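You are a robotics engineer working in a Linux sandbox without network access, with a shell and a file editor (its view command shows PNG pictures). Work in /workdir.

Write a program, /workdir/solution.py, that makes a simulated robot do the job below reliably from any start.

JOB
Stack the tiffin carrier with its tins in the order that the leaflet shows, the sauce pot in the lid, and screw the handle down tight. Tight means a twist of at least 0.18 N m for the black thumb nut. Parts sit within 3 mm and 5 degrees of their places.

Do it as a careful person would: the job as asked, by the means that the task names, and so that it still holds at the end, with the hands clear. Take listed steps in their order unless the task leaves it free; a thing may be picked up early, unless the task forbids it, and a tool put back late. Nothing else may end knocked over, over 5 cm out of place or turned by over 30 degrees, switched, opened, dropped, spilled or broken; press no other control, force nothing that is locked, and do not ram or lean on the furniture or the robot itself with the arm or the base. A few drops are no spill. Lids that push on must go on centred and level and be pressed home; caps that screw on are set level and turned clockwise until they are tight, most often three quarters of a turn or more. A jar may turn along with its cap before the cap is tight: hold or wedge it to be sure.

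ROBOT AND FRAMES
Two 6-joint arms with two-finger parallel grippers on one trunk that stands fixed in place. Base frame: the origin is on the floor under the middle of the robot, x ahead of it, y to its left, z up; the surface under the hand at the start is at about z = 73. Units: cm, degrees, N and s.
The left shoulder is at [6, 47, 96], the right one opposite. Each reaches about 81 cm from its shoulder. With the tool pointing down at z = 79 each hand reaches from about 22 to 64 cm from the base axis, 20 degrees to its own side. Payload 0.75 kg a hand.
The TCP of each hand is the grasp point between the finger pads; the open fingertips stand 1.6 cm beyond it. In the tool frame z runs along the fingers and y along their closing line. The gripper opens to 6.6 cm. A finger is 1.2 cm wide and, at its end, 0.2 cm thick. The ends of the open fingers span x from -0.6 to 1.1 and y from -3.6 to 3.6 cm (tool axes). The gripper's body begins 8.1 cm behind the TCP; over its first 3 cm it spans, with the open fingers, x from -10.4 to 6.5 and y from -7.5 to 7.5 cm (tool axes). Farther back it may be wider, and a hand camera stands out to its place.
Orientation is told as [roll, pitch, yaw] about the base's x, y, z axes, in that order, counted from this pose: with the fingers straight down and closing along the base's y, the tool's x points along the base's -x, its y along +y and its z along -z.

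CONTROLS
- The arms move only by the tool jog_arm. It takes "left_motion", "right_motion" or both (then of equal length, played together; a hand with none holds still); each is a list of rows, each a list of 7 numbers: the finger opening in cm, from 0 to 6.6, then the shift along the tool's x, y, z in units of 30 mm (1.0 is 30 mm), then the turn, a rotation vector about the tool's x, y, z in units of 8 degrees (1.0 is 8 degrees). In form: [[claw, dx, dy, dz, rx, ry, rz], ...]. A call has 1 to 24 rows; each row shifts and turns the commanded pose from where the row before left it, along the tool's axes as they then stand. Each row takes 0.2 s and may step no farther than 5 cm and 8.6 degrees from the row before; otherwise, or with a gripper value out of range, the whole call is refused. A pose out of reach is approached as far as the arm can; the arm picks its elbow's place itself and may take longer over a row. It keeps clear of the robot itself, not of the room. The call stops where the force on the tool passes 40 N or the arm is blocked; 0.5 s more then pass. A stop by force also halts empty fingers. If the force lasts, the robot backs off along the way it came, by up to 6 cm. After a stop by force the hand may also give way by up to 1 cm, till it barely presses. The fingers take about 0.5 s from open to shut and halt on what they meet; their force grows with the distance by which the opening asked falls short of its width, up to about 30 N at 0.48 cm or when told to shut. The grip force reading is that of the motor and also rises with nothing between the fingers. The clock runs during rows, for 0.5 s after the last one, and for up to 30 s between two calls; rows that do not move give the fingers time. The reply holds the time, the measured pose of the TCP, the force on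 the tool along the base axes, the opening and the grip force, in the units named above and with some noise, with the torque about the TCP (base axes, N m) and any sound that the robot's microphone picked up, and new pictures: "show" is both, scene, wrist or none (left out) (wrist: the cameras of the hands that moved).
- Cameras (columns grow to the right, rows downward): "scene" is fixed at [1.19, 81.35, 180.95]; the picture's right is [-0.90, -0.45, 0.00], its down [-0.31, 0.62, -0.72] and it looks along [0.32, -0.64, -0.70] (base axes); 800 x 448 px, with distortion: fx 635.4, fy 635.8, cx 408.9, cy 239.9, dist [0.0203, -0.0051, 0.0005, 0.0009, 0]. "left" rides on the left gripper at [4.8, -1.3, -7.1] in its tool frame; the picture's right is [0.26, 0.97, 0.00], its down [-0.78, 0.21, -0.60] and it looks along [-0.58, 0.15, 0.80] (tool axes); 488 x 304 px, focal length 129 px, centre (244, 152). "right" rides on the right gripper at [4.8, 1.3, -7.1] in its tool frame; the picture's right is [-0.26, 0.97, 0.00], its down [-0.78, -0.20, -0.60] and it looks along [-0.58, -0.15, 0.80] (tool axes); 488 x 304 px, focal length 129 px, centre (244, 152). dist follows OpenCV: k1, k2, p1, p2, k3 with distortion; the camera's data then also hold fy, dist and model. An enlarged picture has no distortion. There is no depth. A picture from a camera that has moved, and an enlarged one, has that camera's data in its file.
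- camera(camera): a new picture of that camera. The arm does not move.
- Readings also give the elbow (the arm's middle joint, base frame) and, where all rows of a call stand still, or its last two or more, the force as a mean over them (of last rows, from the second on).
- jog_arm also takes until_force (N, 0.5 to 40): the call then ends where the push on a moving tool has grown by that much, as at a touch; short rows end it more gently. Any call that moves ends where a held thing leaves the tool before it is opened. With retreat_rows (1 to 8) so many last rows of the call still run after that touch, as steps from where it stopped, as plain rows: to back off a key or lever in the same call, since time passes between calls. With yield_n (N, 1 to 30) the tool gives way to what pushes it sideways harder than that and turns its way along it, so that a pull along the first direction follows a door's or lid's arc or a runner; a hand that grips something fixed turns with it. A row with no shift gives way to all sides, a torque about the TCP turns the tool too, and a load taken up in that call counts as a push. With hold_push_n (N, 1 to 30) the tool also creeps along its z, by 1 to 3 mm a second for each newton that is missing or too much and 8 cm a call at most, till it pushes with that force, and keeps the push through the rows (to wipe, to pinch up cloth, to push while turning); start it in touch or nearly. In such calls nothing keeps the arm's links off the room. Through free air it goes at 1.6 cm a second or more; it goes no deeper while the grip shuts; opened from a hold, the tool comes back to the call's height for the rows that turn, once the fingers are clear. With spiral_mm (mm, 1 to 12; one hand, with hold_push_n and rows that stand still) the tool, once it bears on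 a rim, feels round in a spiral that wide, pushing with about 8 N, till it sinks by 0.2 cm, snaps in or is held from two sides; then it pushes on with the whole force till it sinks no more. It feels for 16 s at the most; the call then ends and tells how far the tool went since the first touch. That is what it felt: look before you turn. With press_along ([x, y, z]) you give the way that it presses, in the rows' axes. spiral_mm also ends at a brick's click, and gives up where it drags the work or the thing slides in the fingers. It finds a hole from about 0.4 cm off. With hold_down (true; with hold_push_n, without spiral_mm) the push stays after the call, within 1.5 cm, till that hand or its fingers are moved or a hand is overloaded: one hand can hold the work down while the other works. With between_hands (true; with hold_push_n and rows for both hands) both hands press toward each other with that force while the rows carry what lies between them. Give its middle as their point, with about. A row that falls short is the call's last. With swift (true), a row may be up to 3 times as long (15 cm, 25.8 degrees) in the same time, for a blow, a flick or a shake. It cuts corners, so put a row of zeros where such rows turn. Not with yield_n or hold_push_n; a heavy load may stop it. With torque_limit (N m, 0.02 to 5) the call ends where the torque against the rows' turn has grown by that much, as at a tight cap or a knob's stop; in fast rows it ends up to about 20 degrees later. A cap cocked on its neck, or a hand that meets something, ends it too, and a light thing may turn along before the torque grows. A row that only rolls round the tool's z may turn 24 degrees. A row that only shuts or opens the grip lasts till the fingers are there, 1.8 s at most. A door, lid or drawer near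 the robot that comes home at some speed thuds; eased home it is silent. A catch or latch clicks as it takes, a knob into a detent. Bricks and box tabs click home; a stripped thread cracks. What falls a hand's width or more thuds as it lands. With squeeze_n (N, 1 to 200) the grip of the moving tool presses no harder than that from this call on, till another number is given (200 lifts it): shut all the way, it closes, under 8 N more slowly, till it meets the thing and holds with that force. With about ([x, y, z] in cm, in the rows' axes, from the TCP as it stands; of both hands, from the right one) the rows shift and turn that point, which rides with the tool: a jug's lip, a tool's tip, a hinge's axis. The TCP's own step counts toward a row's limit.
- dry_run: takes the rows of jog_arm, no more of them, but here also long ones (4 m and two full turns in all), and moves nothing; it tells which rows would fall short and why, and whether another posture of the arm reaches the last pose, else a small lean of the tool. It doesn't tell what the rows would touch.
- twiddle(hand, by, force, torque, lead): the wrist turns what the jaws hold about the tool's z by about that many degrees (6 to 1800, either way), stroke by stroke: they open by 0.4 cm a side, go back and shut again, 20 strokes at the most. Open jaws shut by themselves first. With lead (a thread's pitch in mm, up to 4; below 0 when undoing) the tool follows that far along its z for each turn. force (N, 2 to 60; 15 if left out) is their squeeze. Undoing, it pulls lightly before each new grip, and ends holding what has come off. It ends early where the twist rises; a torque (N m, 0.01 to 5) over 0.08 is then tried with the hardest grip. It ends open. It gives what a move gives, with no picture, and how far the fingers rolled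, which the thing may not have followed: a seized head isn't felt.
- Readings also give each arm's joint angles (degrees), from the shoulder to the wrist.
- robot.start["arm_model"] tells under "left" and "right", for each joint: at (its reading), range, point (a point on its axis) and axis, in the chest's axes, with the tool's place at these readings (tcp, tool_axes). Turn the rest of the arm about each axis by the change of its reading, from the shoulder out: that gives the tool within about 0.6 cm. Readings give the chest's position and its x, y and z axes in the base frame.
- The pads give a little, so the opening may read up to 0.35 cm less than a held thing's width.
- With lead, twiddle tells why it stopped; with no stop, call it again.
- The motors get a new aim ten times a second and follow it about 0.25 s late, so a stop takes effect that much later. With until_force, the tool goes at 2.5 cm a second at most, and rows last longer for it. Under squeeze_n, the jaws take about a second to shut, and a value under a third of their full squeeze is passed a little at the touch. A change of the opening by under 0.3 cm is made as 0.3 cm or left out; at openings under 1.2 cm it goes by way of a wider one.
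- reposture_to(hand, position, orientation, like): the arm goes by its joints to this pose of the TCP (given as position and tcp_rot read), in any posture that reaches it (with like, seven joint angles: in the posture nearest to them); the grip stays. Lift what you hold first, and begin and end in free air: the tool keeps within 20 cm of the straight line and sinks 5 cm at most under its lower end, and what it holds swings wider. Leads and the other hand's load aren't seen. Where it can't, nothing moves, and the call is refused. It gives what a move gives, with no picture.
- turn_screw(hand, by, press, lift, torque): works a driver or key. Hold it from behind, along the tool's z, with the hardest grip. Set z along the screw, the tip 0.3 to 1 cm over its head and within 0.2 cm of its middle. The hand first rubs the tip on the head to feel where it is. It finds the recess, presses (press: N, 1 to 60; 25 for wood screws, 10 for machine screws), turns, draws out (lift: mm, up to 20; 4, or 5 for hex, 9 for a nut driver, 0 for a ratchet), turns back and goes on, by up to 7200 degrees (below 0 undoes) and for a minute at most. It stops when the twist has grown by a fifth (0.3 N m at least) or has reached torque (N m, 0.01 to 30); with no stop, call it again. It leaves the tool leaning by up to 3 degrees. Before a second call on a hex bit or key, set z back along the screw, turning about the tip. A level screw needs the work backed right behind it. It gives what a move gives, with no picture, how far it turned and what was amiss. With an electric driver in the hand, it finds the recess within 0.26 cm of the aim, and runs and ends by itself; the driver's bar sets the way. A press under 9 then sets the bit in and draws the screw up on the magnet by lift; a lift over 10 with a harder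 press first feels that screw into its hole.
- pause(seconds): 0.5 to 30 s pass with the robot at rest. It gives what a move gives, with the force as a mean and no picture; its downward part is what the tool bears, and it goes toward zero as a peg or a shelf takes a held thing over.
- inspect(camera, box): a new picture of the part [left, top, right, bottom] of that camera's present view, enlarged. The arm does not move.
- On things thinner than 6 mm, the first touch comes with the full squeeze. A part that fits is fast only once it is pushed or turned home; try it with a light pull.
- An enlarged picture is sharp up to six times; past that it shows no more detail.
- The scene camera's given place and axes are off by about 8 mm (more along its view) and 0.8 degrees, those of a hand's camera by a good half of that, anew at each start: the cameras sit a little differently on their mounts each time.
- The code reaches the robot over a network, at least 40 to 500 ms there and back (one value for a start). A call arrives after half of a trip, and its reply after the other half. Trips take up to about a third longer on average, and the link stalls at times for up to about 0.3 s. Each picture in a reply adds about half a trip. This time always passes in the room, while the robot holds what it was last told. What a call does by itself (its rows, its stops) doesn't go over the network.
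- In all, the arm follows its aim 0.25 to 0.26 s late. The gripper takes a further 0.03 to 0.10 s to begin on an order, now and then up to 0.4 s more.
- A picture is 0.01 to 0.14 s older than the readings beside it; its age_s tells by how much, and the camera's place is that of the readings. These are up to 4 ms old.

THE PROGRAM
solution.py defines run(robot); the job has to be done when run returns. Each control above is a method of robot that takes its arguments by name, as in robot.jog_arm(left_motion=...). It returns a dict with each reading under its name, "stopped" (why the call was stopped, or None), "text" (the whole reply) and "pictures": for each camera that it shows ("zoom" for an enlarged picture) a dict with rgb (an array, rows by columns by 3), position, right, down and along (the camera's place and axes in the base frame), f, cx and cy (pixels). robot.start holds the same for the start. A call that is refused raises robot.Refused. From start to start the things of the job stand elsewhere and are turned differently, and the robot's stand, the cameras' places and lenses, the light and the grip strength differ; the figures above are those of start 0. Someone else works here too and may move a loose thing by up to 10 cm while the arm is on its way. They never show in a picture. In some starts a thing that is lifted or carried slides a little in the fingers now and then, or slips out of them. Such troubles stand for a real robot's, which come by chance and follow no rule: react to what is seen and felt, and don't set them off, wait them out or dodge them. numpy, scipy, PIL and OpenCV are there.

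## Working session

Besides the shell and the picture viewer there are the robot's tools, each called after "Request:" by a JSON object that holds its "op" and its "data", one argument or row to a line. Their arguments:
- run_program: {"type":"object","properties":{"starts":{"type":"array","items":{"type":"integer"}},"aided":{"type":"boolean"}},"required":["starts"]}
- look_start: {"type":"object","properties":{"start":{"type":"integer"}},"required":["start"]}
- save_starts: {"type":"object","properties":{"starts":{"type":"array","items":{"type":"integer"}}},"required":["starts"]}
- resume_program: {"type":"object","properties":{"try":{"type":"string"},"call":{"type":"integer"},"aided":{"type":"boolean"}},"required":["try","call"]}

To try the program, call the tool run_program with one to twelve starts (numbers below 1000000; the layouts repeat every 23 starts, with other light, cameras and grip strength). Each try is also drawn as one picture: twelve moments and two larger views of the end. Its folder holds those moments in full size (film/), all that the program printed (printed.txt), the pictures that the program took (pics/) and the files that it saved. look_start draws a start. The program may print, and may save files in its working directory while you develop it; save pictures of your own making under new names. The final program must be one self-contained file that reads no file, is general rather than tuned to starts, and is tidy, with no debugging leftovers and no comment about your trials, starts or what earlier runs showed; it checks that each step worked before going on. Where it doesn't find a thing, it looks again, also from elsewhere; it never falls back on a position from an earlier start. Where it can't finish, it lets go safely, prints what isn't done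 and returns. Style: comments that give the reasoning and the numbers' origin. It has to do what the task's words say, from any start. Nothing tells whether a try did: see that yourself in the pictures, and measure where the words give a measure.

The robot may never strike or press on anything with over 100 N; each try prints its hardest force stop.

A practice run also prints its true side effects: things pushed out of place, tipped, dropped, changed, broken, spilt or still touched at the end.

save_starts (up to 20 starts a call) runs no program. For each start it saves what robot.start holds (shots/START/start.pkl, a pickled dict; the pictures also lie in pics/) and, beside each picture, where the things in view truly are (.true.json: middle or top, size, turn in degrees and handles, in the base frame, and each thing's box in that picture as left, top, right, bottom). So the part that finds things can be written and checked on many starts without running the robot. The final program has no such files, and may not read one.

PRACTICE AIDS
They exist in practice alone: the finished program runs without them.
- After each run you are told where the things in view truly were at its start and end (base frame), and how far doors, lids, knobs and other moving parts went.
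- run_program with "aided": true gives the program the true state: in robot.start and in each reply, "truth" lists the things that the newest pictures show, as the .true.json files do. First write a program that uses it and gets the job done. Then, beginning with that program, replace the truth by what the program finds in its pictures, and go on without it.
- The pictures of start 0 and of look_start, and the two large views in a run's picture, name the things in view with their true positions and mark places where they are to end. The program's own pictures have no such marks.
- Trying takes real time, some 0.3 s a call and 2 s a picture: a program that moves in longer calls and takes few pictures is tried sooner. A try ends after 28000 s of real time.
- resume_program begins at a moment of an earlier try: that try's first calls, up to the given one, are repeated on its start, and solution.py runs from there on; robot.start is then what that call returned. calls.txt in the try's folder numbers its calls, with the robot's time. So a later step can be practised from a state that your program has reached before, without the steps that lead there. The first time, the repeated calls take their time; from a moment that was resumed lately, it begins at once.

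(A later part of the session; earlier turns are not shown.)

Request:
{"op": "resume_program", "data": {
  "try": "025_start5",
  "call": 611,
  "aided": true
}}

```text
start 5: the program crashed; ended at 1039 s after 182 calls; force stops 0; side effects: tiffin nut0 is still touched; picture: runs/031_start5/film.png
truly, at the start (base frame, cm): green enamel tin middle [38.0, -26.8, 75.6], turned -90.0 degrees; red enamel tin middle [53.5, 14.2, 75.6], turned -90.0 degrees; white enamel tin middle [53.5, -26.8, 75.6], turned -90.0 degrees; yellow enamel tin middle [32.9, 17.9, 75.6], turned 98.0 degrees; carrier lid middle [51.8, 36.0, 74.6], turned -157.0 degrees; orange sauce pot middle [37.8, 34.1, 75.1], turned -163.0 degrees; carrier handle middle [51.4, -48.8, 76.4], turned -21.0 degrees; black thumb nut middle [37.8, -45.9, 74.8], turned 65.0 degrees; black thumb nut middle [32.9, -45.1, 74.8], turned -177.0 degrees; carrier frame middle [47.5, -6.3, 83.0], turned -90.0 degrees; blue prep board middle [44.5, -6.3, 73.4], turned -90.0 degrees; tiffin leaflet middle [74.8, -8.6, 86.3], turned -91.0 degrees
truly, at the end (base frame, cm): green enamel tin middle [42.9, -12.6, 76.4], turned -54.0 degrees; red enamel tin middle [42.9, -12.5, 80.0], turned -54.0 degrees; white enamel tin middle [42.9, -12.5, 83.6], turned 126.0 degrees; yellow enamel tin middle [42.8, -12.5, 87.2], turned 126.0 degrees; carrier lid middle [42.8, -12.5, 90.1], turned 126.0 degrees; orange sauce pot middle [42.7, -12.4, 91.1], turned 16.0 degrees; carrier handle middle [42.7, -12.3, 92.7], turned 126.0 degrees; black thumb nut middle [46.9, -18.5, 96.6], turned 50.0 degrees; black thumb nut middle [38.5, -6.5, 91.2], turned 36.0 degrees; carrier frame middle [42.8, -12.5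, 83.0], turned -54.0 degrees; blue prep board middle [44.5, -6.3, 73.4], turned -90.0 degrees; tiffin leaflet middle [74.8, -8.6, 86.3], turned -91.0 degrees
troke 0 149.92 [0.28, -0.23, 0.0] [-3.6 -4.4  0.3]
[706] gauge 0.9 [0.44 0.53 0.9  0.81] [ 43.88 -12.91  73.8 ] h125.5 t0.1 [-0.19  0.4   3.21]
[712] take nut [ 0.02 -0.02 -0.05 -0.17  0.05  0.09] [ 2.2  3.3 -2.9]
[714] stroke 0 149.66 [-0.09, 0.21, 0.06] [ 1.   0.8 -2.2]
[721] gauge 0.92 [0.43 0.58 0.93 0.86] [ 43.67 -12.8   73.8 ] h126.2 t0.1 [-0.67  0.18  2.43]
[725] take nut [-0.02 -0.03 -0.12 -0.17  0.07 -0.2 ] [-2.3 -3.7  0.6]
[727] stroke 0 149.59 [-0.08, -0.12, 0.05] [-6.2 -7.3  0.3]
[734] gauge 0.91 [0.4  0.55 0.9  0.85] [ 43.64 -12.74  73.8 ] h125.8 t0.1 [-0.67  0.18  1.81]
[741] take nut [-0.03 -0.02 -0.04  0.07  0.21 -0.03] [ 0.9 -0.5 -0.3]
[743] stroke 0 149.99 [-0.28, 0.11, 0.01] [4.6 3.9 1.4]
[750] gauge 0.85 [0.43 0.58 0.84 0.85] [ 43.55 -12.67  73.8 ] h125.9 t0.1 [-0.89  0.14  1.04]
[756] take nut [ 0.06  0.03  0.13  0.11 -0.02  0.03] [-3.1 -4.6 -0.7]
[758] stroke 0 149.66 [0.03, -0.22, 0.07] [-5.  -6.5  0.3]
[765] gauge 0.9 [0.46 0.6  0.9  0.87] [ 43.44 -12.54  73.8 ] h125.1 t0.1 [-0.55  0.04  0.31]
[772] take nut [-0.01  0.04 -0.09  0.01  0.09 -0.02] [ 0.4 -1.4  0.1]
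[774] stroke 0 149.26 [-0.05, 0.11, 0.07] [-1.8 -2.2 -0.2]
[781] gauge 0.92 [0.32 0.52 0.93 0.85] [ 43.22 -12.4   73.81] h125.5 t0.1 [-0.35  0.17 -1.79]
SAVED 781 snug
[784] confirm nut 2 0.94 moved 0.21 [ 38.1  -45.94  73.81] h0.0 t0.0
[786] confirm nut 2 0.94 moved 0.08 [ 38.09 -45.95  73.81] h0.0 t0.0
[788] at nut 2 [-0.03  0.04  0.06  0.23 -0.06  0.29] [ 0.7 -0.9  2.3]
[789] shut 2.43 2.6 [-0.05 -0.02  0.09  0.16  0.12 -0.41]
[791] track nut 2 1.0 0.98 1 [-0.14 -0.09  0.16  0.32  0.19 -0.03]
SAVED 791 fetched
[793] confirm failed frame 0.66
[793] found frame 0.99 [ 43.11 -12.21  73.8 ] h124.6 t0.2 [0.69]
Traceback (most recent call last):
  File "solution.py", line 1863, in run
    t=job.part[n];job.fetch(t);save(job,'fetched');seat=job.approach(t);job.thread(t,seat);save(job,'threaded',seat);job.run_down(t,seat);save(job,'snug')
                                                        ~~~~~~~~~~~~^^^
  File "solution.py", line 1664, in approach
    self.confirm(self.frame, [self.left.picture()])
    ~~~~~~~~~~~~^^^^^^^^^^^^^^^^^^^^^^^^^^^^^^^^^^^
  File "solution.py", line 1246, in confirm
    raise Lost(thing)
<run_path>.Lost: the frame is not where it was
```

```bash
cd /workdir && cut -c1-150 runs/031_start5/printed.txt | grep -v -E 'take nut|whole' | head -90
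```

```text
[614] confirm nut 1 0.93 moved 0.24 [ 33.   -45.32  73.81] h-0.1 t0.0
[617] confirm nut 1 0.94 moved 0.09 [ 33.01 -45.31  73.8 ] h-0.2 t0.0
[621] at nut 1 [ 0.08  0.09  0.03  0.13 -0.27 -0.09] [-1.9 -0.6  2.1]
[622] shut 2.43 2.6 [-0.03  0.08  0.03  0.2   0.02 -0.09]
[624] track nut 1 0.89 0.86 6 [-0.11 -0.16  0.13  0.45 -0.64  3.01]
SAVED 624 fetched
[627] confirm frame 0.79 moved 0.08 [ 44.31 -13.09  73.8 ] h122.5 t0.0
[633] track nut 1 0.95 0.79 15 [-0.01 -0.   -0.   -0.11  0.96 -0.05]
[639] track nut 1 1.0 0.92 6 [-0.06 -0.03  0.11 -0.08  0.2  -2.98]
[640] zooms [0.63 0.69 0.94 0.86] [ 44.26 -13.14  73.8 ] h122.8 t0.0 [ 0.51 -0.39  7.93] 0.49
[643] trimmed 0.02 [ 0.04 -0.19  7.34]
[644] plunged [ 0.24 -0.21 -1.23]
[650] track nut 1 0.95 0.67 15 [-0.05 -0.01  0.1   0.02 -0.15 -0.02]
[651] zooms [0.48 0.58 0.87 0.81] [ 44.18 -13.16  73.78] h122.4 t0.5 [ -0.25   0.81 -13.  ] 1.28
SAVED 651 threaded
[659] gauge 0.89 [0.5  0.56 0.87 0.86] [ 44.26 -13.08  73.8 ] h122.5 t0.1 [-0.11  1.25  5.75]
[668] stroke 0 149.63 [-0.26, 0.05, 0.01] [0.9 2.  1. ]
[675] gauge 0.88 [0.45 0.65 0.89 0.81] [ 44.25 -13.03  73.79] h122.5 t0.1 [0.05 1.14 4.98]
[685] stroke 0 149.58 [-0.22, -0.08, 0.02] [1.1 1.2 3. ]
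[692] gauge 0.91 [0.45 0.49 0.91 0.85] [ 44.07 -12.98  73.81] h124.4 t0.1 [-0.05  0.96  3.78]
[699] stroke 0 149.92 [0.28, -0.23, 0.0] [-3.6 -4.4  0.3]
[706] gauge 0.9 [0.44 0.53 0.9  0.81] [ 43.88 -12.91  73.8 ] h125.5 t0.1 [-0.19  0.4   3.21]
[714] stroke 0 149.66 [-0.09, 0.21, 0.06] [ 1.   0.8 -2.2]
[721] gauge 0.92 [0.43 0.58 0.93 0.86] [ 43.67 -12.8   73.8 ] h126.2 t0.1 [-0.67  0.18  2.43]
[727] stroke 0 149.59 [-0.08, -0.12, 0.05] [-6.2 -7.3  0.3]
[734] gauge 0.91 [0.4  0.55 0.9  0.85] [ 43.64 -12.74  73.8 ] h125.8 t0.1 [-0.67  0.18  1.81]
[743] stroke 0 149.99 [-0.28, 0.11, 0.01] [4.6 3.9 1.4]
[750] gauge 0.85 [0.43 0.58 0.84 0.85] [ 43.55 -12.67  73.8 ] h125.9 t0.1 [-0.89  0.14  1.04]
[758] stroke 0 149.66 [0.03, -0.22, 0.07] [-5.  -6.5  0.3]
[765] gauge 0.9 [0.46 0.6  0.9  0.87] [ 43.44 -12.54  73.8 ] h125.1 t0.1 [-0.55  0.04  0.31]
[774] stroke 0 149.26 [-0.05, 0.11, 0.07] [-1.8 -2.2 -0.2]
[781] gauge 0.92 [0.32 0.52 0.93 0.85] [ 43.22 -12.4   73.81] h125.5 t0.1 [-0.35  0.17 -1.79]
SAVED 781 snug
[784] confirm nut 2 0.94 moved 0.21 [ 38.1  -45.94  73.81] h0.0 t0.0
[786] confirm nut 2 0.94 moved 0.08 [ 38.09 -45.95  73.81] h0.0 t0.0
[788] at nut 2 [-0.03  0.04  0.06  0.23 -0.06  0.29] [ 0.7 -0.9  2.3]
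[789] shut 2.43 2.6 [-0.05 -0.02  0.09  0.16  0.12 -0.41]
[791] track nut 2 1.0 0.98 1 [-0.14 -0.09  0.16  0.32  0.19 -0.03]
SAVED 791 fetched
[793] confirm failed frame 0.66
[793] found frame 0.99 [ 43.11 -12.21  73.8 ] h124.6 t0.2 [0.69]
Traceback (most recent call last):
  File "solution.py", line 1863, in run
    t=job.part[n];job.fetch(t);save(job,'fetched');seat=job.approach(t);job.thread(t,seat);save(job,'threaded',seat);job.run_down(t,seat);save(job,'sn
                                                        ~~~~~~~~~~~~^^^
  File "solution.py", line 1664, in approach
    self.confirm(self.frame, [self.left.picture()])
    ~~~~~~~~~~~~^^^^^^^^^^^^^^^^^^^^^^^^^^^^^^^^^^^
  File "solution.py", line 1246, in confirm
    raise Lost(thing)
<run_path>.Lost: the frame is not where it was
```

```bash
cd /workdir && ls && wc -l src/*.py dev/*.py && cat src/1_geometry.py src/2_kinematics.py
```

```text
dev
pics
runs
shots
solution.py
src
start0
   102 src/1_geometry.py
    95 src/2_kinematics.py
   202 src/3_shapes.py
   118 src/4_pictures.py
   147 src/5_world.py
   139 src/6_finding.py
   166 src/7_arm.py
   108 src/8_room.py
   195 src/9a_scout.py
   117 src/9b_plans.py
    82 src/9c_worker.py
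   240 src/9d_fitter.py
    93 src/9e_nuts.py
    16 dev/bl.py
    14 dev/cal.py
    65 dev/dims.py
    70 dev/dims2.py
     8 dev/e1.py
    48 dev/e2.py
    11 dev/e3.py
    27 dev/e4.py
    24 dev/e5.py
    21 dev/e6.py
    34 dev/em.py
    28 dev/fing.py
    18 dev/fr.py
    50 dev/harness.py
    35 dev/j.py
   125 dev/kin.py
     7 dev/lay.py
    10 dev/m.py
    16 dev/mont.py
    45 dev/off.py
    23 dev/ortho.py
     7 dev/r1.py
     6 dev/r2.py
    12 dev/r3.py
    25 dev/sim.py
    13 dev/t1.py
    16 dev/t10.py
    19 dev/t11.py
    11 dev/t12.py
    14 dev/t2.py
     5 dev/t3.py
    30 dev/t4.py
    17 dev/t5.py
     8 dev/t6.py
    13 dev/t7.py
     8 dev/t8.py
    16 dev/t9.py
     5 dev/util.py
   180 dev/vis.py
  2904 total
"""Stacks the tiffin carrier as the leaflet shows and screws its handle down."""
import collections
import copy
import functools
import itertools

import cv2
import numpy as np
from scipy import fft
from scipy.optimize import linear_sum_assignment
from scipy.spatial.transform import Rotation


class Trouble(Exception):
    """A step did not work; the text says which."""


# ---------------------------------------------------------------------------
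# Geometry. Poses are 4 x 4 matrices; units are cm and degrees throughout.
# ---------------------------------------------------------------------------

RAD = np.pi / 180
UP = np.array([0., 0., 1.])


def shift(x=0., y=0., z=0.):
    pose = np.eye(4)
    pose[:3, 3] = x, y, z
    return pose


def _turn(degrees, i, j):
    pose = np.eye(4)
    pose[i, i] = pose[j, j] = np.cos(degrees * RAD)
    pose[j, i] = np.sin(degrees * RAD)
    pose[i, j] = -pose[j, i]
    return pose


def turn_x(degrees):
    return _turn(degrees, 1, 2)


def turn_y(degrees):
    return _turn(degrees, 2, 0)


def turn_z(degrees):
    return _turn(degrees, 0, 1)


def inv(pose):
    out = np.eye(4)
    out[:3, :3] = pose[:3, :3].T
    out[:3, 3] = -out[:3, :3] @ pose[:3, 3]
    return out


def carry(pose, points):
    return np.asarray(points, float) @ pose[:3, :3].T + pose[:3, 3]


def from_vector(v):
    """The pose of six numbers: a shift and a rotation vector."""
    pose = shift(*v[:3])
    pose[:3, :3] = cv2.Rodrigues(np.asarray(v[3:], float) * RAD)[0]
    return pose


def to_vector(pose):
    return np.r_[pose[:3, 3], Rotation.from_matrix(pose[:3, :3]).as_rotvec() / RAD]


def twists(pose, points, axes):
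    """How `pose` moves, in its own axes, per degree about each axis through each point."""
    linear = np.cross(axes, pose[:3, 3] - points) * RAD
    return np.c_[linear @ pose[:3, :3], axes @ pose[:3, :3]].T


def frame_twists(pose, frame):
    """How `pose` moves, in its own axes, per shift and turn in the axes of `frame`."""
    slides = np.r_[pose[:3, :3].T @ frame[:3, :3], np.zeros((3, 3))]
    return np.c_[slides, twists(pose, frame[:3, 3], frame[:3, :3].T)]


def heading(pose):
    return np.arctan2(pose[1, 0], pose[0, 0]) / RAD


def tilt(pose):
    return np.arccos(np.clip(pose[2, 2], -1, 1)) / RAD


def upright(pose):
    return shift(*pose[:3, 3]) @ turn_z(heading(pose))


def apart(a, b):
    """The distance between two poses as seen from above."""
    return np.linalg.norm(a[:2, 3] - b[:2, 3])


# ---------------------------------------------------------------------------
# The arms' kinematics
# ---------------------------------------------------------------------------

DOWN = np.diag([-1., 1., -1., 1.])      # the tool's axes at roll = pitch = yaw = 0
FLANGE = turn_y(-90) @ DOWN
# Link lengths from the robot's arm_model: the elbow lies 30 above and 6 ahead
# of the shoulder, the wrist 30 beyond the elbow, the TCP 20 beyond the wrist.
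UPPER, CRANK, FOREARM, HAND = 30., 6., 30., 20.
# The joints' ranges less a margin. The elbow and the wrist also stay 14
# degrees from straight, where a small step of the tool is a large one of a joint.
JOINT_LOW = np.array([-120., -95., 25., -165., 14., -168.])
JOINT_HIGH = np.array([120., 66., 170., 165., 120., 168.])


class Linkage:
    """An arm as its readings tell it, and the errors that put it elsewhere."""

    # Expected errors: six joint zeros (mostly in the wrist), the shoulder's place,
    # and the camera's place and aim on its mount, as the robot's data give them.
    SPREAD = np.array([.6, .6, .6, 2., 1.5, 2.3] + [.4] * 3 + [.4] * 3 + [.5] * 3)

    def __init__(self, shoulder, mount):
        self.shoulder = np.asarray(shoulder, float)
        self.mount = mount
        self.errors, self._cache = np.zeros(15), {}

    def chain(self, q):
        """The tool's pose at joint angles q, with a point on each joint's axis and that axis."""
        waist = shift(*self.shoulder) @ turn_z(q[0]) @ turn_y(q[1])
        elbow = waist @ shift(CRANK, 0, UPPER) @ turn_y(q[2] - 90)
        wrist = elbow @ shift(FOREARM) @ turn_x(q[3]) @ turn_y(q[4])
        tool = wrist @ turn_x(q[5]) @ shift(HAND) @ FLANGE
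        points = np.array([f[:3, 3] for f in (waist, waist, elbow, wrist, wrist, wrist)])
        axes = np.array([UP, waist[:3, 1], elbow[:3, 1], elbow[:3, 0], wrist[:3, 1], wrist[:3, 0]])
        return tool, points, axes

    def forward(self, q):
        return self.chain(q)[0]

    def joints(self, tool):
        """Joint angles for a tool pose, elbow up; beyond reach, those of the straight arm."""
        flange = tool[:3, :3] @ FLANGE[:3, :3].T
        wrist = tool[:3, 3] - HAND * flange[:, 0] - self.shoulder
        upper, crank = np.hypot(UPPER, CRANK), np.arctan2(CRANK, UPPER)
        span = np.clip(np.linalg.norm(wrist), 2., upper + FOREARM - 1e-6)
        rise = np.arctan2(wrist[2], np.hypot(wrist[0], wrist[1]))
        rise += np.arccos((upper ** 2 + span ** 2 - FOREARM ** 2) / (2 * upper * span))
        bend = np.arccos((span ** 2 - upper ** 2 - FOREARM ** 2) / (2 * upper * FOREARM))
        q = np.array([np.arctan2(wrist[1], wrist[0]), np.pi / 2 - rise - crank, bend + crank]) / RAD
        m = (turn_z(q[0]) @ turn_y(q[1] + q[2] - 90))[:3, :3].T @ flange
        return np.r_[q, np.arctan2(m[1, 0], -m[2, 0]) / RAD, np.arccos(np.clip(m[0, 0], -1, 1)) / RAD,
                     np.arctan2(m[0, 1], m[0, 2]) / RAD]

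    def slack(self, tool):
        """Degrees between a tool pose and the nearest joint limit; below 0 it is out of reach."""
        q = self.joints(tool)
        return min((q - JOINT_LOW).min(), (JOINT_HIGH - q).min())

    def _real(self, read):
        key = read.tobytes() + self.errors.tobytes()
        if key not in self._cache:
            q = self.joints(read)
            tool, points, axes = self.chain(q + self.errors[:6])
            if len(self._cache) > 500:
                self._cache.clear()
            self._cache[key] = shift(*self.errors[6:9]) @ tool @ inv(self.forward(q)) @ read, points, axes
        return self._cache[key]

    def true(self, read):
        """Where the tool really is when it reads so."""
        return self._real(read)[0]

    def as_read(self, true):
        """What the tool reads when it really is there."""
        read = true
        for _ in range(3):
            read = read @ inv(self.true(read)) @ true
        return read

    def ease(self, true):
        """The slack with which the tool gets to a real pose."""
        too_far = np.linalg.norm(carry(true, [0, 0, -HAND]) - self.shoulder) > 63
        return -99. if too_far or self.slack(true) < -20 else self.slack(self.as_read(true))

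    def lens(self):
        """The camera's real pose in the tool's frame."""
        return self.mount @ from_vector(self.errors[9:])

    def error_twists(self, pose, read):
        """How something at `pose` that rides on the tool moves with the first nine errors."""
        _, points, axes = self._real(read)
        return np.c_[twists(pose, points, axes), frame_twists(pose, np.eye(4))[:, :3]]
```

```bash
cd /workdir && cat src/3_shapes.py src/4_pictures.py
```

```text
# ---------------------------------------------------------------------------
# The parts' shapes. Sizes were measured in close-up pictures. Each part's
# origin is the middle of its underside, and x runs through its ears.
# ---------------------------------------------------------------------------

def _between(start, step, low, high):
    """Where the lines start + t * step enter and leave the span from low to high."""
    step = np.where(np.abs(step) < 1e-9, 1e-9, step)
    a, b = (low - start) / step, (high - start) / step
    return np.minimum(a, b), np.maximum(a, b)


def _within(start, step, radius):
    """Where the lines start + t * step enter and leave a cylinder round the z axis."""
    a = (step[:, :2] ** 2).sum(1) + 1e-12
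    b = (start[:, :2] * step[:, :2]).sum(1)
    square = b * b - a * ((start[:, :2] ** 2).sum(1) - radius ** 2)
    root = np.sqrt(np.maximum(square, 0))
    return np.where(square > 0, (-b - root) / a, 9.), np.where(square > 0, (-b + root) / a, -9.)


class Cylinder:
    """Upright, perhaps bored. `edges` names what counts: top, far side of the top, bottom, sides, hole."""

    def __init__(self, radius, low, high, x=0., bore=0., edges="tbsh"):
        self.radius, self.low, self.high, self.bore, self.edges = radius, low, high, bore, edges
        self.foot = np.array([x, 0., 0.])

    def lines(self, eye, step):
        """Points on the edges, about `step` apart, and the edges' directions there."""
        x, y, _ = eye - self.foot
        for key, radius, z in (("t", self.radius, self.high), ("f", self.radius, self.high),
                               ("b", self.radius, self.low), ("h", self.bore, self.high)):
            if key in self.edges and radius:
                a = np.linspace(0, 2 * np.pi, int(6 + 2 * np.pi * radius / step), endpoint=False)
                a = a[x * np.cos(a) + y * np.sin(a) < radius] if key == "f" else a
                yield (self.foot + np.c_[radius * np.cos(a), radius * np.sin(a), np.full_like(a, z)],
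                       np.c_[-np.sin(a), np.cos(a), 0 * a])
        if "s" in self.edges and np.hypot(x, y) > self.radius:
            z = np.linspace(self.low, self.high, int(4 + (self.high - self.low) / step))[1:-1]
            for side in (1, -1):
                a = np.arctan2(y, x) + side * np.arccos(self.radius / np.hypot(x, y))
                yield (self.foot + self.radius * np.array([np.cos(a), np.sin(a), 0]) + np.outer(z, UP),
                       np.tile(UP, (len(z), 1)))

    def hides(self, points, eye, grow):
        start, step = points - self.foot, eye - points
        enter, leave = _between(start[:, 2], step[:, 2], self.low - grow, self.high + grow)
        a, b = _within(start, step, self.radius + grow)
        enter, leave = np.maximum(np.maximum(enter, a), 0), np.minimum(np.minimum(leave, b), 1)
        a, b = _within(start, step, self.bore - grow) if self.bore > max(grow, 0) else (9., -9.)
        return (enter < leave) & ((enter < a) | (leave > b))

    def distance(self, points):
        r = np.linalg.norm(points[:, :2] - self.foot[:2], axis=1)
        side = np.maximum(r - self.radius, self.bore - r if self.bore else -9.)
        end = np.maximum(self.low - points[:, 2], points[:, 2] - self.high)
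        return np.hypot(np.maximum(side, 0), np.maximum(end, 0))

    def moved(self, x, z):
        return Cylinder(self.radius, self.low + z, self.high + z, self.foot[0] + x, self.bore, self.edges)

    def skin(self):
        """Points on the side and the top, a centimetre apart at the most."""
        rings = [(self.radius, z) for z in np.linspace(self.low, self.high, int(2 + self.high - self.low))]
        rings += [(radius, self.high) for radius in np.arange(self.radius - 1, self.bore, -1)]
        return self.foot + [[radius * np.cos(a), radius * np.sin(a), z] for radius, z in rings
                            for a in np.linspace(0, 2 * np.pi, int(2 + 7 * radius), endpoint=False)]


class Block:
    """A box given by its spans in the frame `pose`. `edges` names the axes whose edges show."""

    def __init__(self, x, y, z, pose=np.eye(4), edges="xyz"):
        spans = np.array([x, y, z], float)
        self.pose = pose @ shift(*spans.mean(1))
        self.half, self.edges = np.abs(spans[:, 1] - spans[:, 0]) / 2, edges

    def lines(self, eye, step):
        for axis, a, b in itertools.product(range(3), (1, -1), (1, -1)):
            if "xyz"[axis] in self.edges:
                t = np.linspace(-1, 1, int(4 + 2 * self.half[axis] / step))[1:-1]
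                points = np.roll(np.c_[t, np.full_like(t, a), np.full_like(t, b)], axis, 1) * self.half
                yield carry(self.pose, points), np.tile(self.pose[:3, axis], (len(t), 1))

    def hides(self, points, eye, grow):
        start = carry(inv(self.pose), points)
        enter, leave = _between(start, carry(inv(self.pose), eye) - start, -self.half - grow, self.half + grow)
        return np.maximum(enter.max(1), 0) < np.minimum(leave.min(1), 1)

    def distance(self, points):
        return np.linalg.norm(np.maximum(np.abs(carry(inv(self.pose), points)) - self.half, 0), axis=1)

    def moved(self, x, z):
        return Block(*np.c_[-self.half, self.half], shift(x, 0, z) @ self.pose, self.edges)

    def skin(self, step=1.):
        grid = itertools.product(*(np.linspace(-h, h, int(2 + 2 * h / step)) for h in self.half))
        return carry(self.pose, list(grid))


class Bar(Block):
    """A block with rounded edges, of which only the silhouette shows."""

    def __init__(self, x, y, z, radius, pose=np.eye(4)):
        super().__init__(x, y, z, pose)
        self.radius = radius

    def lines(self, eye, step):
        for points, directions in Block(*np.c_[-self.half, self.half] + [self.radius, -self.radius]).lines(eye, step):
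            normal = np.cross(directions[0], carry(inv(self.pose), eye) - points[0])
            normal *= np.sign(normal @ points[0]) / np.linalg.norm(normal)
            if (normal * points[0] >= 0).all():
                yield carry(self.pose, points + self.radius * normal), directions @ self.pose[:3, :3].T

    def hides(self, points, eye, grow):
        return super().hides(points, eye, grow - .42 * self.radius)      # the largest box inside it

    def moved(self, x, z):
        return Bar(*np.c_[-self.half, self.half], self.radius, shift(x, 0, z) @ self.pose)


def outline(solids, eye, step, within=None):
    """The edge points of a shape that show from `eye`, with their directions."""
    found = [(p, d, np.full(len(p), i)) for i, solid in enumerate(solids) for p, d in solid.lines(eye, step)]
    points, directions, owner = (np.concatenate(column) for column in zip(*found))
    if within:
        keep = within(points)
        points, directions, owner = points[keep], directions[keep], owner[keep]
    keep = np.ones(len(points), bool)
    for i, solid in enumerate(solids):
        # Shrunk by 0.1 mm, a solid doesn't hide its own edges; where two solids meet there is no edge.
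        keep &= ~solid.hides(points, eye, -.012) & ((owner == i) | (solid.distance(points) > .02))
    return points[keep], directions[keep]


BOARD_TOP = 73.8        # the table at 73, and 0.8 of board
TABLE_TOP = 73.
ROD_X, ROD_TOP = 7.4, 18.5
RODS = np.array([[ROD_X, 0, 0], [-ROD_X, 0, 0]])
TIN_RADIUS, TIN_HEIGHT = 5.49, 3.6


def ears(low, high, root, edges="x"):
    return [solid for s in (1, -1) for solid in (
        Cylinder(1.095, low, high, x=s * ROD_X, bore=.368),
        Block((s * root, s * 6.8), (-.695, .695), (low, high), edges=edges))]


def handle_leg(s):
    return Block((-.2, .2), (-.69, .69), (.1, 4.3), pose=shift(s * 4.62, 0, .2) @ turn_y(-s * 23.3), edges="z")


SHAPES = {
    "board": [Block((-44, 44), (-17, 17), (0, .8), edges="xy")],
    "frame": [Cylinder(.3, .7, ROD_TOP, x=x, edges="ts") for x in RODS[:, 0]]
             + [Cylinder(5.6, .4, .8, edges="t"), Block((-8.5, 8.5), (-1.1, 1.1), (.4, .8), edges="xy")],
    "tin": [Cylinder(TIN_RADIUS, .2, TIN_HEIGHT, bore=5.2, edges="fbs"), Cylinder(5.25, 0, 2., edges="")]
           + ears(2.28, 3.3, 5.4),
    "lid": [Cylinder(5.59, .12, .42), Cylinder(2.6, .3, 1.6, bore=2.27, edges="tsh")] + ears(.13, .9, 5.42, "xy"),
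    "pot": [Cylinder(2., 0, 1, edges="b"), Cylinder(2.2, .21, 2.2, edges="bs"), Cylinder(2.225, 2.1, 2.62, edges="fb")],
    "handle": [Bar((-3.25, 3.25), (-.85, .85), (3.65, 5.2), .3), handle_leg(1), handle_leg(-1)] + ears(0, .41, 4.5),
    "nut": [Cylinder(1.3, .6, 2., bore=.32), Cylinder(.78, 0, .7, edges="bs")],
}

# A finger, as two convex pieces in the tool's frame with y counted from its pad:
# the tip's size is in the robot's data, the rest was measured in the hand's pictures.
FINGER = [np.array([[x, y, z] for x, thick, z in piece for y in (0, thick)]) for piece in (
    [(1.1, .25, 1.6), (-.6, .25, 1.6), (1.9, 1.7, -3.5), (-3., 1.7, -6.)],
    [(1.8, 2., -3.), (2.9, 2.2, -3.8), (3.3, 2.2, -5.), (3.1, 2.2, -8.1), (-3., 2.2, -8.1), (-3., 2.2, -6.)])]


def fingers(gap):
    return [(piece + [0, gap / 2, 0]) * [1, side, 1] for piece in FINGER for side in (1, -1)]


@functools.lru_cache(None)
def hand_blocks(gap, side):
    """The hand as blocks in the tool's frame: the fingers in slices, their rail, motor and both cameras."""
    blocks = [Block((-2.8, 2.8), (-7.5, 7.5), (-11.2, -8.1)), Block((-3.2, 3.2), (-3.6, 3.6), (-23, -11)),
              Block((-10.4, -2), (-2.4, 2.4), (-13.5, -8.4)), Block((3, 6.5), (side * -.4, side * 3), (-10, -6.5))]
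    for x, thick, z in (((-.8, 1.2), .45, (1.6, .9)), ((-1.3, 1.5), .85, (.9, -.5)),
                        ((-2.1, 1.9), 1.55, (-.5, -3)), ((-3, 3.3), 2.2, (-3, -8.1))):
        blocks += [Block(x, (s * gap / 2, s * (gap / 2 + thick)), z) for s in (1, -1)]
    return tuple(blocks)


@functools.lru_cache(None)
def skin(solids):
    return np.vstack([solid.skin() for solid in solids])


@functools.lru_cache(None)
def corners(blocks):
    return np.vstack([block.skin(99) for block in blocks])


@functools.lru_cache(None)
def bounds(solids):
    return Block(*np.c_[skin(solids).min(0) - .1, skin(solids).max(0) + .1])


# ---------------------------------------------------------------------------
# Pictures, and fitting a shape to the edges in one
# ---------------------------------------------------------------------------

def camera_pose(data):
    u, _, v = np.linalg.svd(np.c_[data["right"], data["down"], data["along"]])
    pose = shift(*data["position"])
    pose[:3, :3] = u @ v
    return pose


class Picture:
    """A picture from a hand's camera, whole or enlarged."""

    def __init__(self, data, arm):
        self.rgb, self.f, self.arm, self.stance = data["rgb"], data["f"], arm, arm.stance
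        self.centre = np.array([data["cx"], data["cy"]]) - .5
        self.read = camera_pose(data) @ inv(arm.mount)
        # The root evens out the grain between dark and bright parts.
        self.smooth = cv2.GaussianBlur(16 * np.sqrt(self.rgb.astype(np.float32) + 8), (0, 0), .8)
        self.gap, self.free = arm.gap, self._beside_fingers(arm.gap)

    def _beside_fingers(self, gap):
        mask = np.zeros(self.rgb.shape[:2], np.uint8)
        for piece in fingers(gap):
            corners = self.pixels(carry(inv(self.arm.lens()), piece))
            cv2.fillConvexPoly(mask, cv2.convexHull(corners.astype(np.int32)), 1)
        # A margin of 2.5 degrees covers what isn't known of the camera's mount.
        return cv2.distanceTransform(1 - mask, cv2.DIST_L2, 3) > 2.5 * RAD * self.f

    def tool(self):
        return self.arm.true(self.read) @ self.stance.pose

    def camera(self):
        return self.tool() @ self.arm.lens()

    def pose_of(self, thing):
        """Where a thing was when the picture was taken."""
        return self.tool() @ thing.place.pose if thing.place.hand is self.arm else thing.pose

    def pixels(self, points):
        """The pixels of points given in the camera's frame."""
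        return self.centre + self.f * points[:, :2] / np.maximum(points[:, 2:], .1)

    def shows(self, points):
        pixels = self.pixels(points)
        inner = np.clip(pixels, 3, np.subtract(self.free.shape[::-1], 4))
        u, v = inner.astype(int).T
        # The camera sits 1.3 cm off the hand's middle: fingers that are open farther hide nothing between them.
        between = (np.abs(carry(self.arm.lens(), points)[:, 1]) < self.gap / 2) & (self.gap > 2.2)
        return (points[:, 2] > 1) & (inner == pixels).all(1) & (self.free[v, u] | between)

    def project(self, pose, points, directions):
        """Edge points in the camera's frame, their pixels and the edges' normals in the picture."""
        points = carry(pose, points)
        pixels = self.pixels(points)
        along = self.pixels(points + .01 * directions @ pose[:3, :3].T) - pixels
        along /= np.linalg.norm(along, axis=1, keepdims=True) + 1e-12
        return points, pixels, np.c_[-along[:, 1], along[:, 0]]

    def nearest_edges(self, pixels, normals, reach):
        """How far along each normal an edge lies, preferring strong and near ones, and a weight for it."""
        steps = np.arange(-reach - 2, reach + 2.1, .5)
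        profile = 0
        for aside in (-1.2, 0, 1.2):
            line = (pixels + aside * normals[:, ::-1] * [1, -1])[:, None] + steps[:, None] * normals[:, None]
            profile += cv2.remap(self.smooth, line.astype(np.float32), None, cv2.INTER_LINEAR,
                                 borderMode=cv2.BORDER_REPLICATE) / 3
        slope = np.linalg.norm(profile[:, 2:] - profile[:, :-2], axis=2)
        before, here, after, steps = slope[:, :-2], slope[:, 1:-1], slope[:, 2:], steps[2:-2]
        peak = (here >= before) & (here > after) & (here > 2.5)     # the grain gives slopes up to about 2
        best = (peak * here / (here + 12) * np.exp(-.5 * (steps / (.6 * reach)) ** 2)).argmax(1)
        before, here, after, peak = (a[np.arange(len(best)), best] for a in (before, here, after, peak))
        offset = steps[best] + .25 * (before - after) / np.minimum(before - 2 * here + after, -1e-6)
        return np.where(peak, offset, reach), peak * here / (here + 10)

    def fit(self, solids, pose, spread, reach, hidden=None):
        """Moves a shape, at `pose` in the camera's frame, onto the edges within `reach` pixels of it."""
        eye = inv(pose)[:3, 3]
        nearest = min(solid.distance(eye[None])[0] for solid in solids)
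        points, directions = outline(solids, eye, max(2.5 * nearest / self.f, .03),
                                     lambda p: self.shows(carry(pose, p)))
        if hidden and len(points):
            keep = ~hidden(points)
            points, directions = points[keep], directions[keep]
        # One point to three pixels, so that a far edge counts for no more than it shows.
        keep = np.unique(self.pixels(carry(pose, points)) // 3, axis=0, return_index=True)[1]
        points, directions = points[keep], directions[keep]
        if len(points) < 12:
            return None
        moved, prior = np.zeros(6), np.diag(1 / np.square(spread))
        for limit in np.geomspace(max(reach, 2), 2, 4 + int(3 * np.log2(max(reach, 2) / 2))):
            pose = pose @ from_vector(step) if moved.any() else pose
            seen, pixels, normals = self.project(pose, points, directions)
            offsets, weights = self.nearest_edges(pixels, normals, limit)
            across = np.c_[normals, -(normals * seen[:, :2]).sum(1) / seen[:, 2]] * self.f / seen[:, 2:]
            across = across @ pose[:3, :3]
            slopes = np.c_[across, np.cross(points, across) * RAD]
            step = np.zeros(6)
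            for scale in (limit / 2, limit / 3, limit / 5, limit / 5):
                # An edge is found to about half a pixel; strays count less.
                weighted = slopes.T * weights / (1 + ((offsets - slopes @ step) / scale) ** 2) / .5 ** 2
                step = np.linalg.solve(weighted @ slopes + prior, weighted @ offsets - prior @ moved)
            moved += step + 1e-12
        match = np.mean((np.abs(offsets - slopes @ step) < .8) & (weights > 0))
        return Fit(self, pose, weighted @ slopes, weighted @ offsets, step, match, points)


class Fit:
    """What one picture tells of a shape's pose: a quadratic cost round `pose` in the camera's frame."""

    def __init__(self, picture, pose, information, pull, step, match, points):
        self.picture, self.pose, self.match, self.points = picture, pose, match, points
        self.information = information + 1e-3 * np.eye(6)
        self.best = np.linalg.solve(self.information, pull + 1e-3 * step)
        self.found = pose @ from_vector(step)
```

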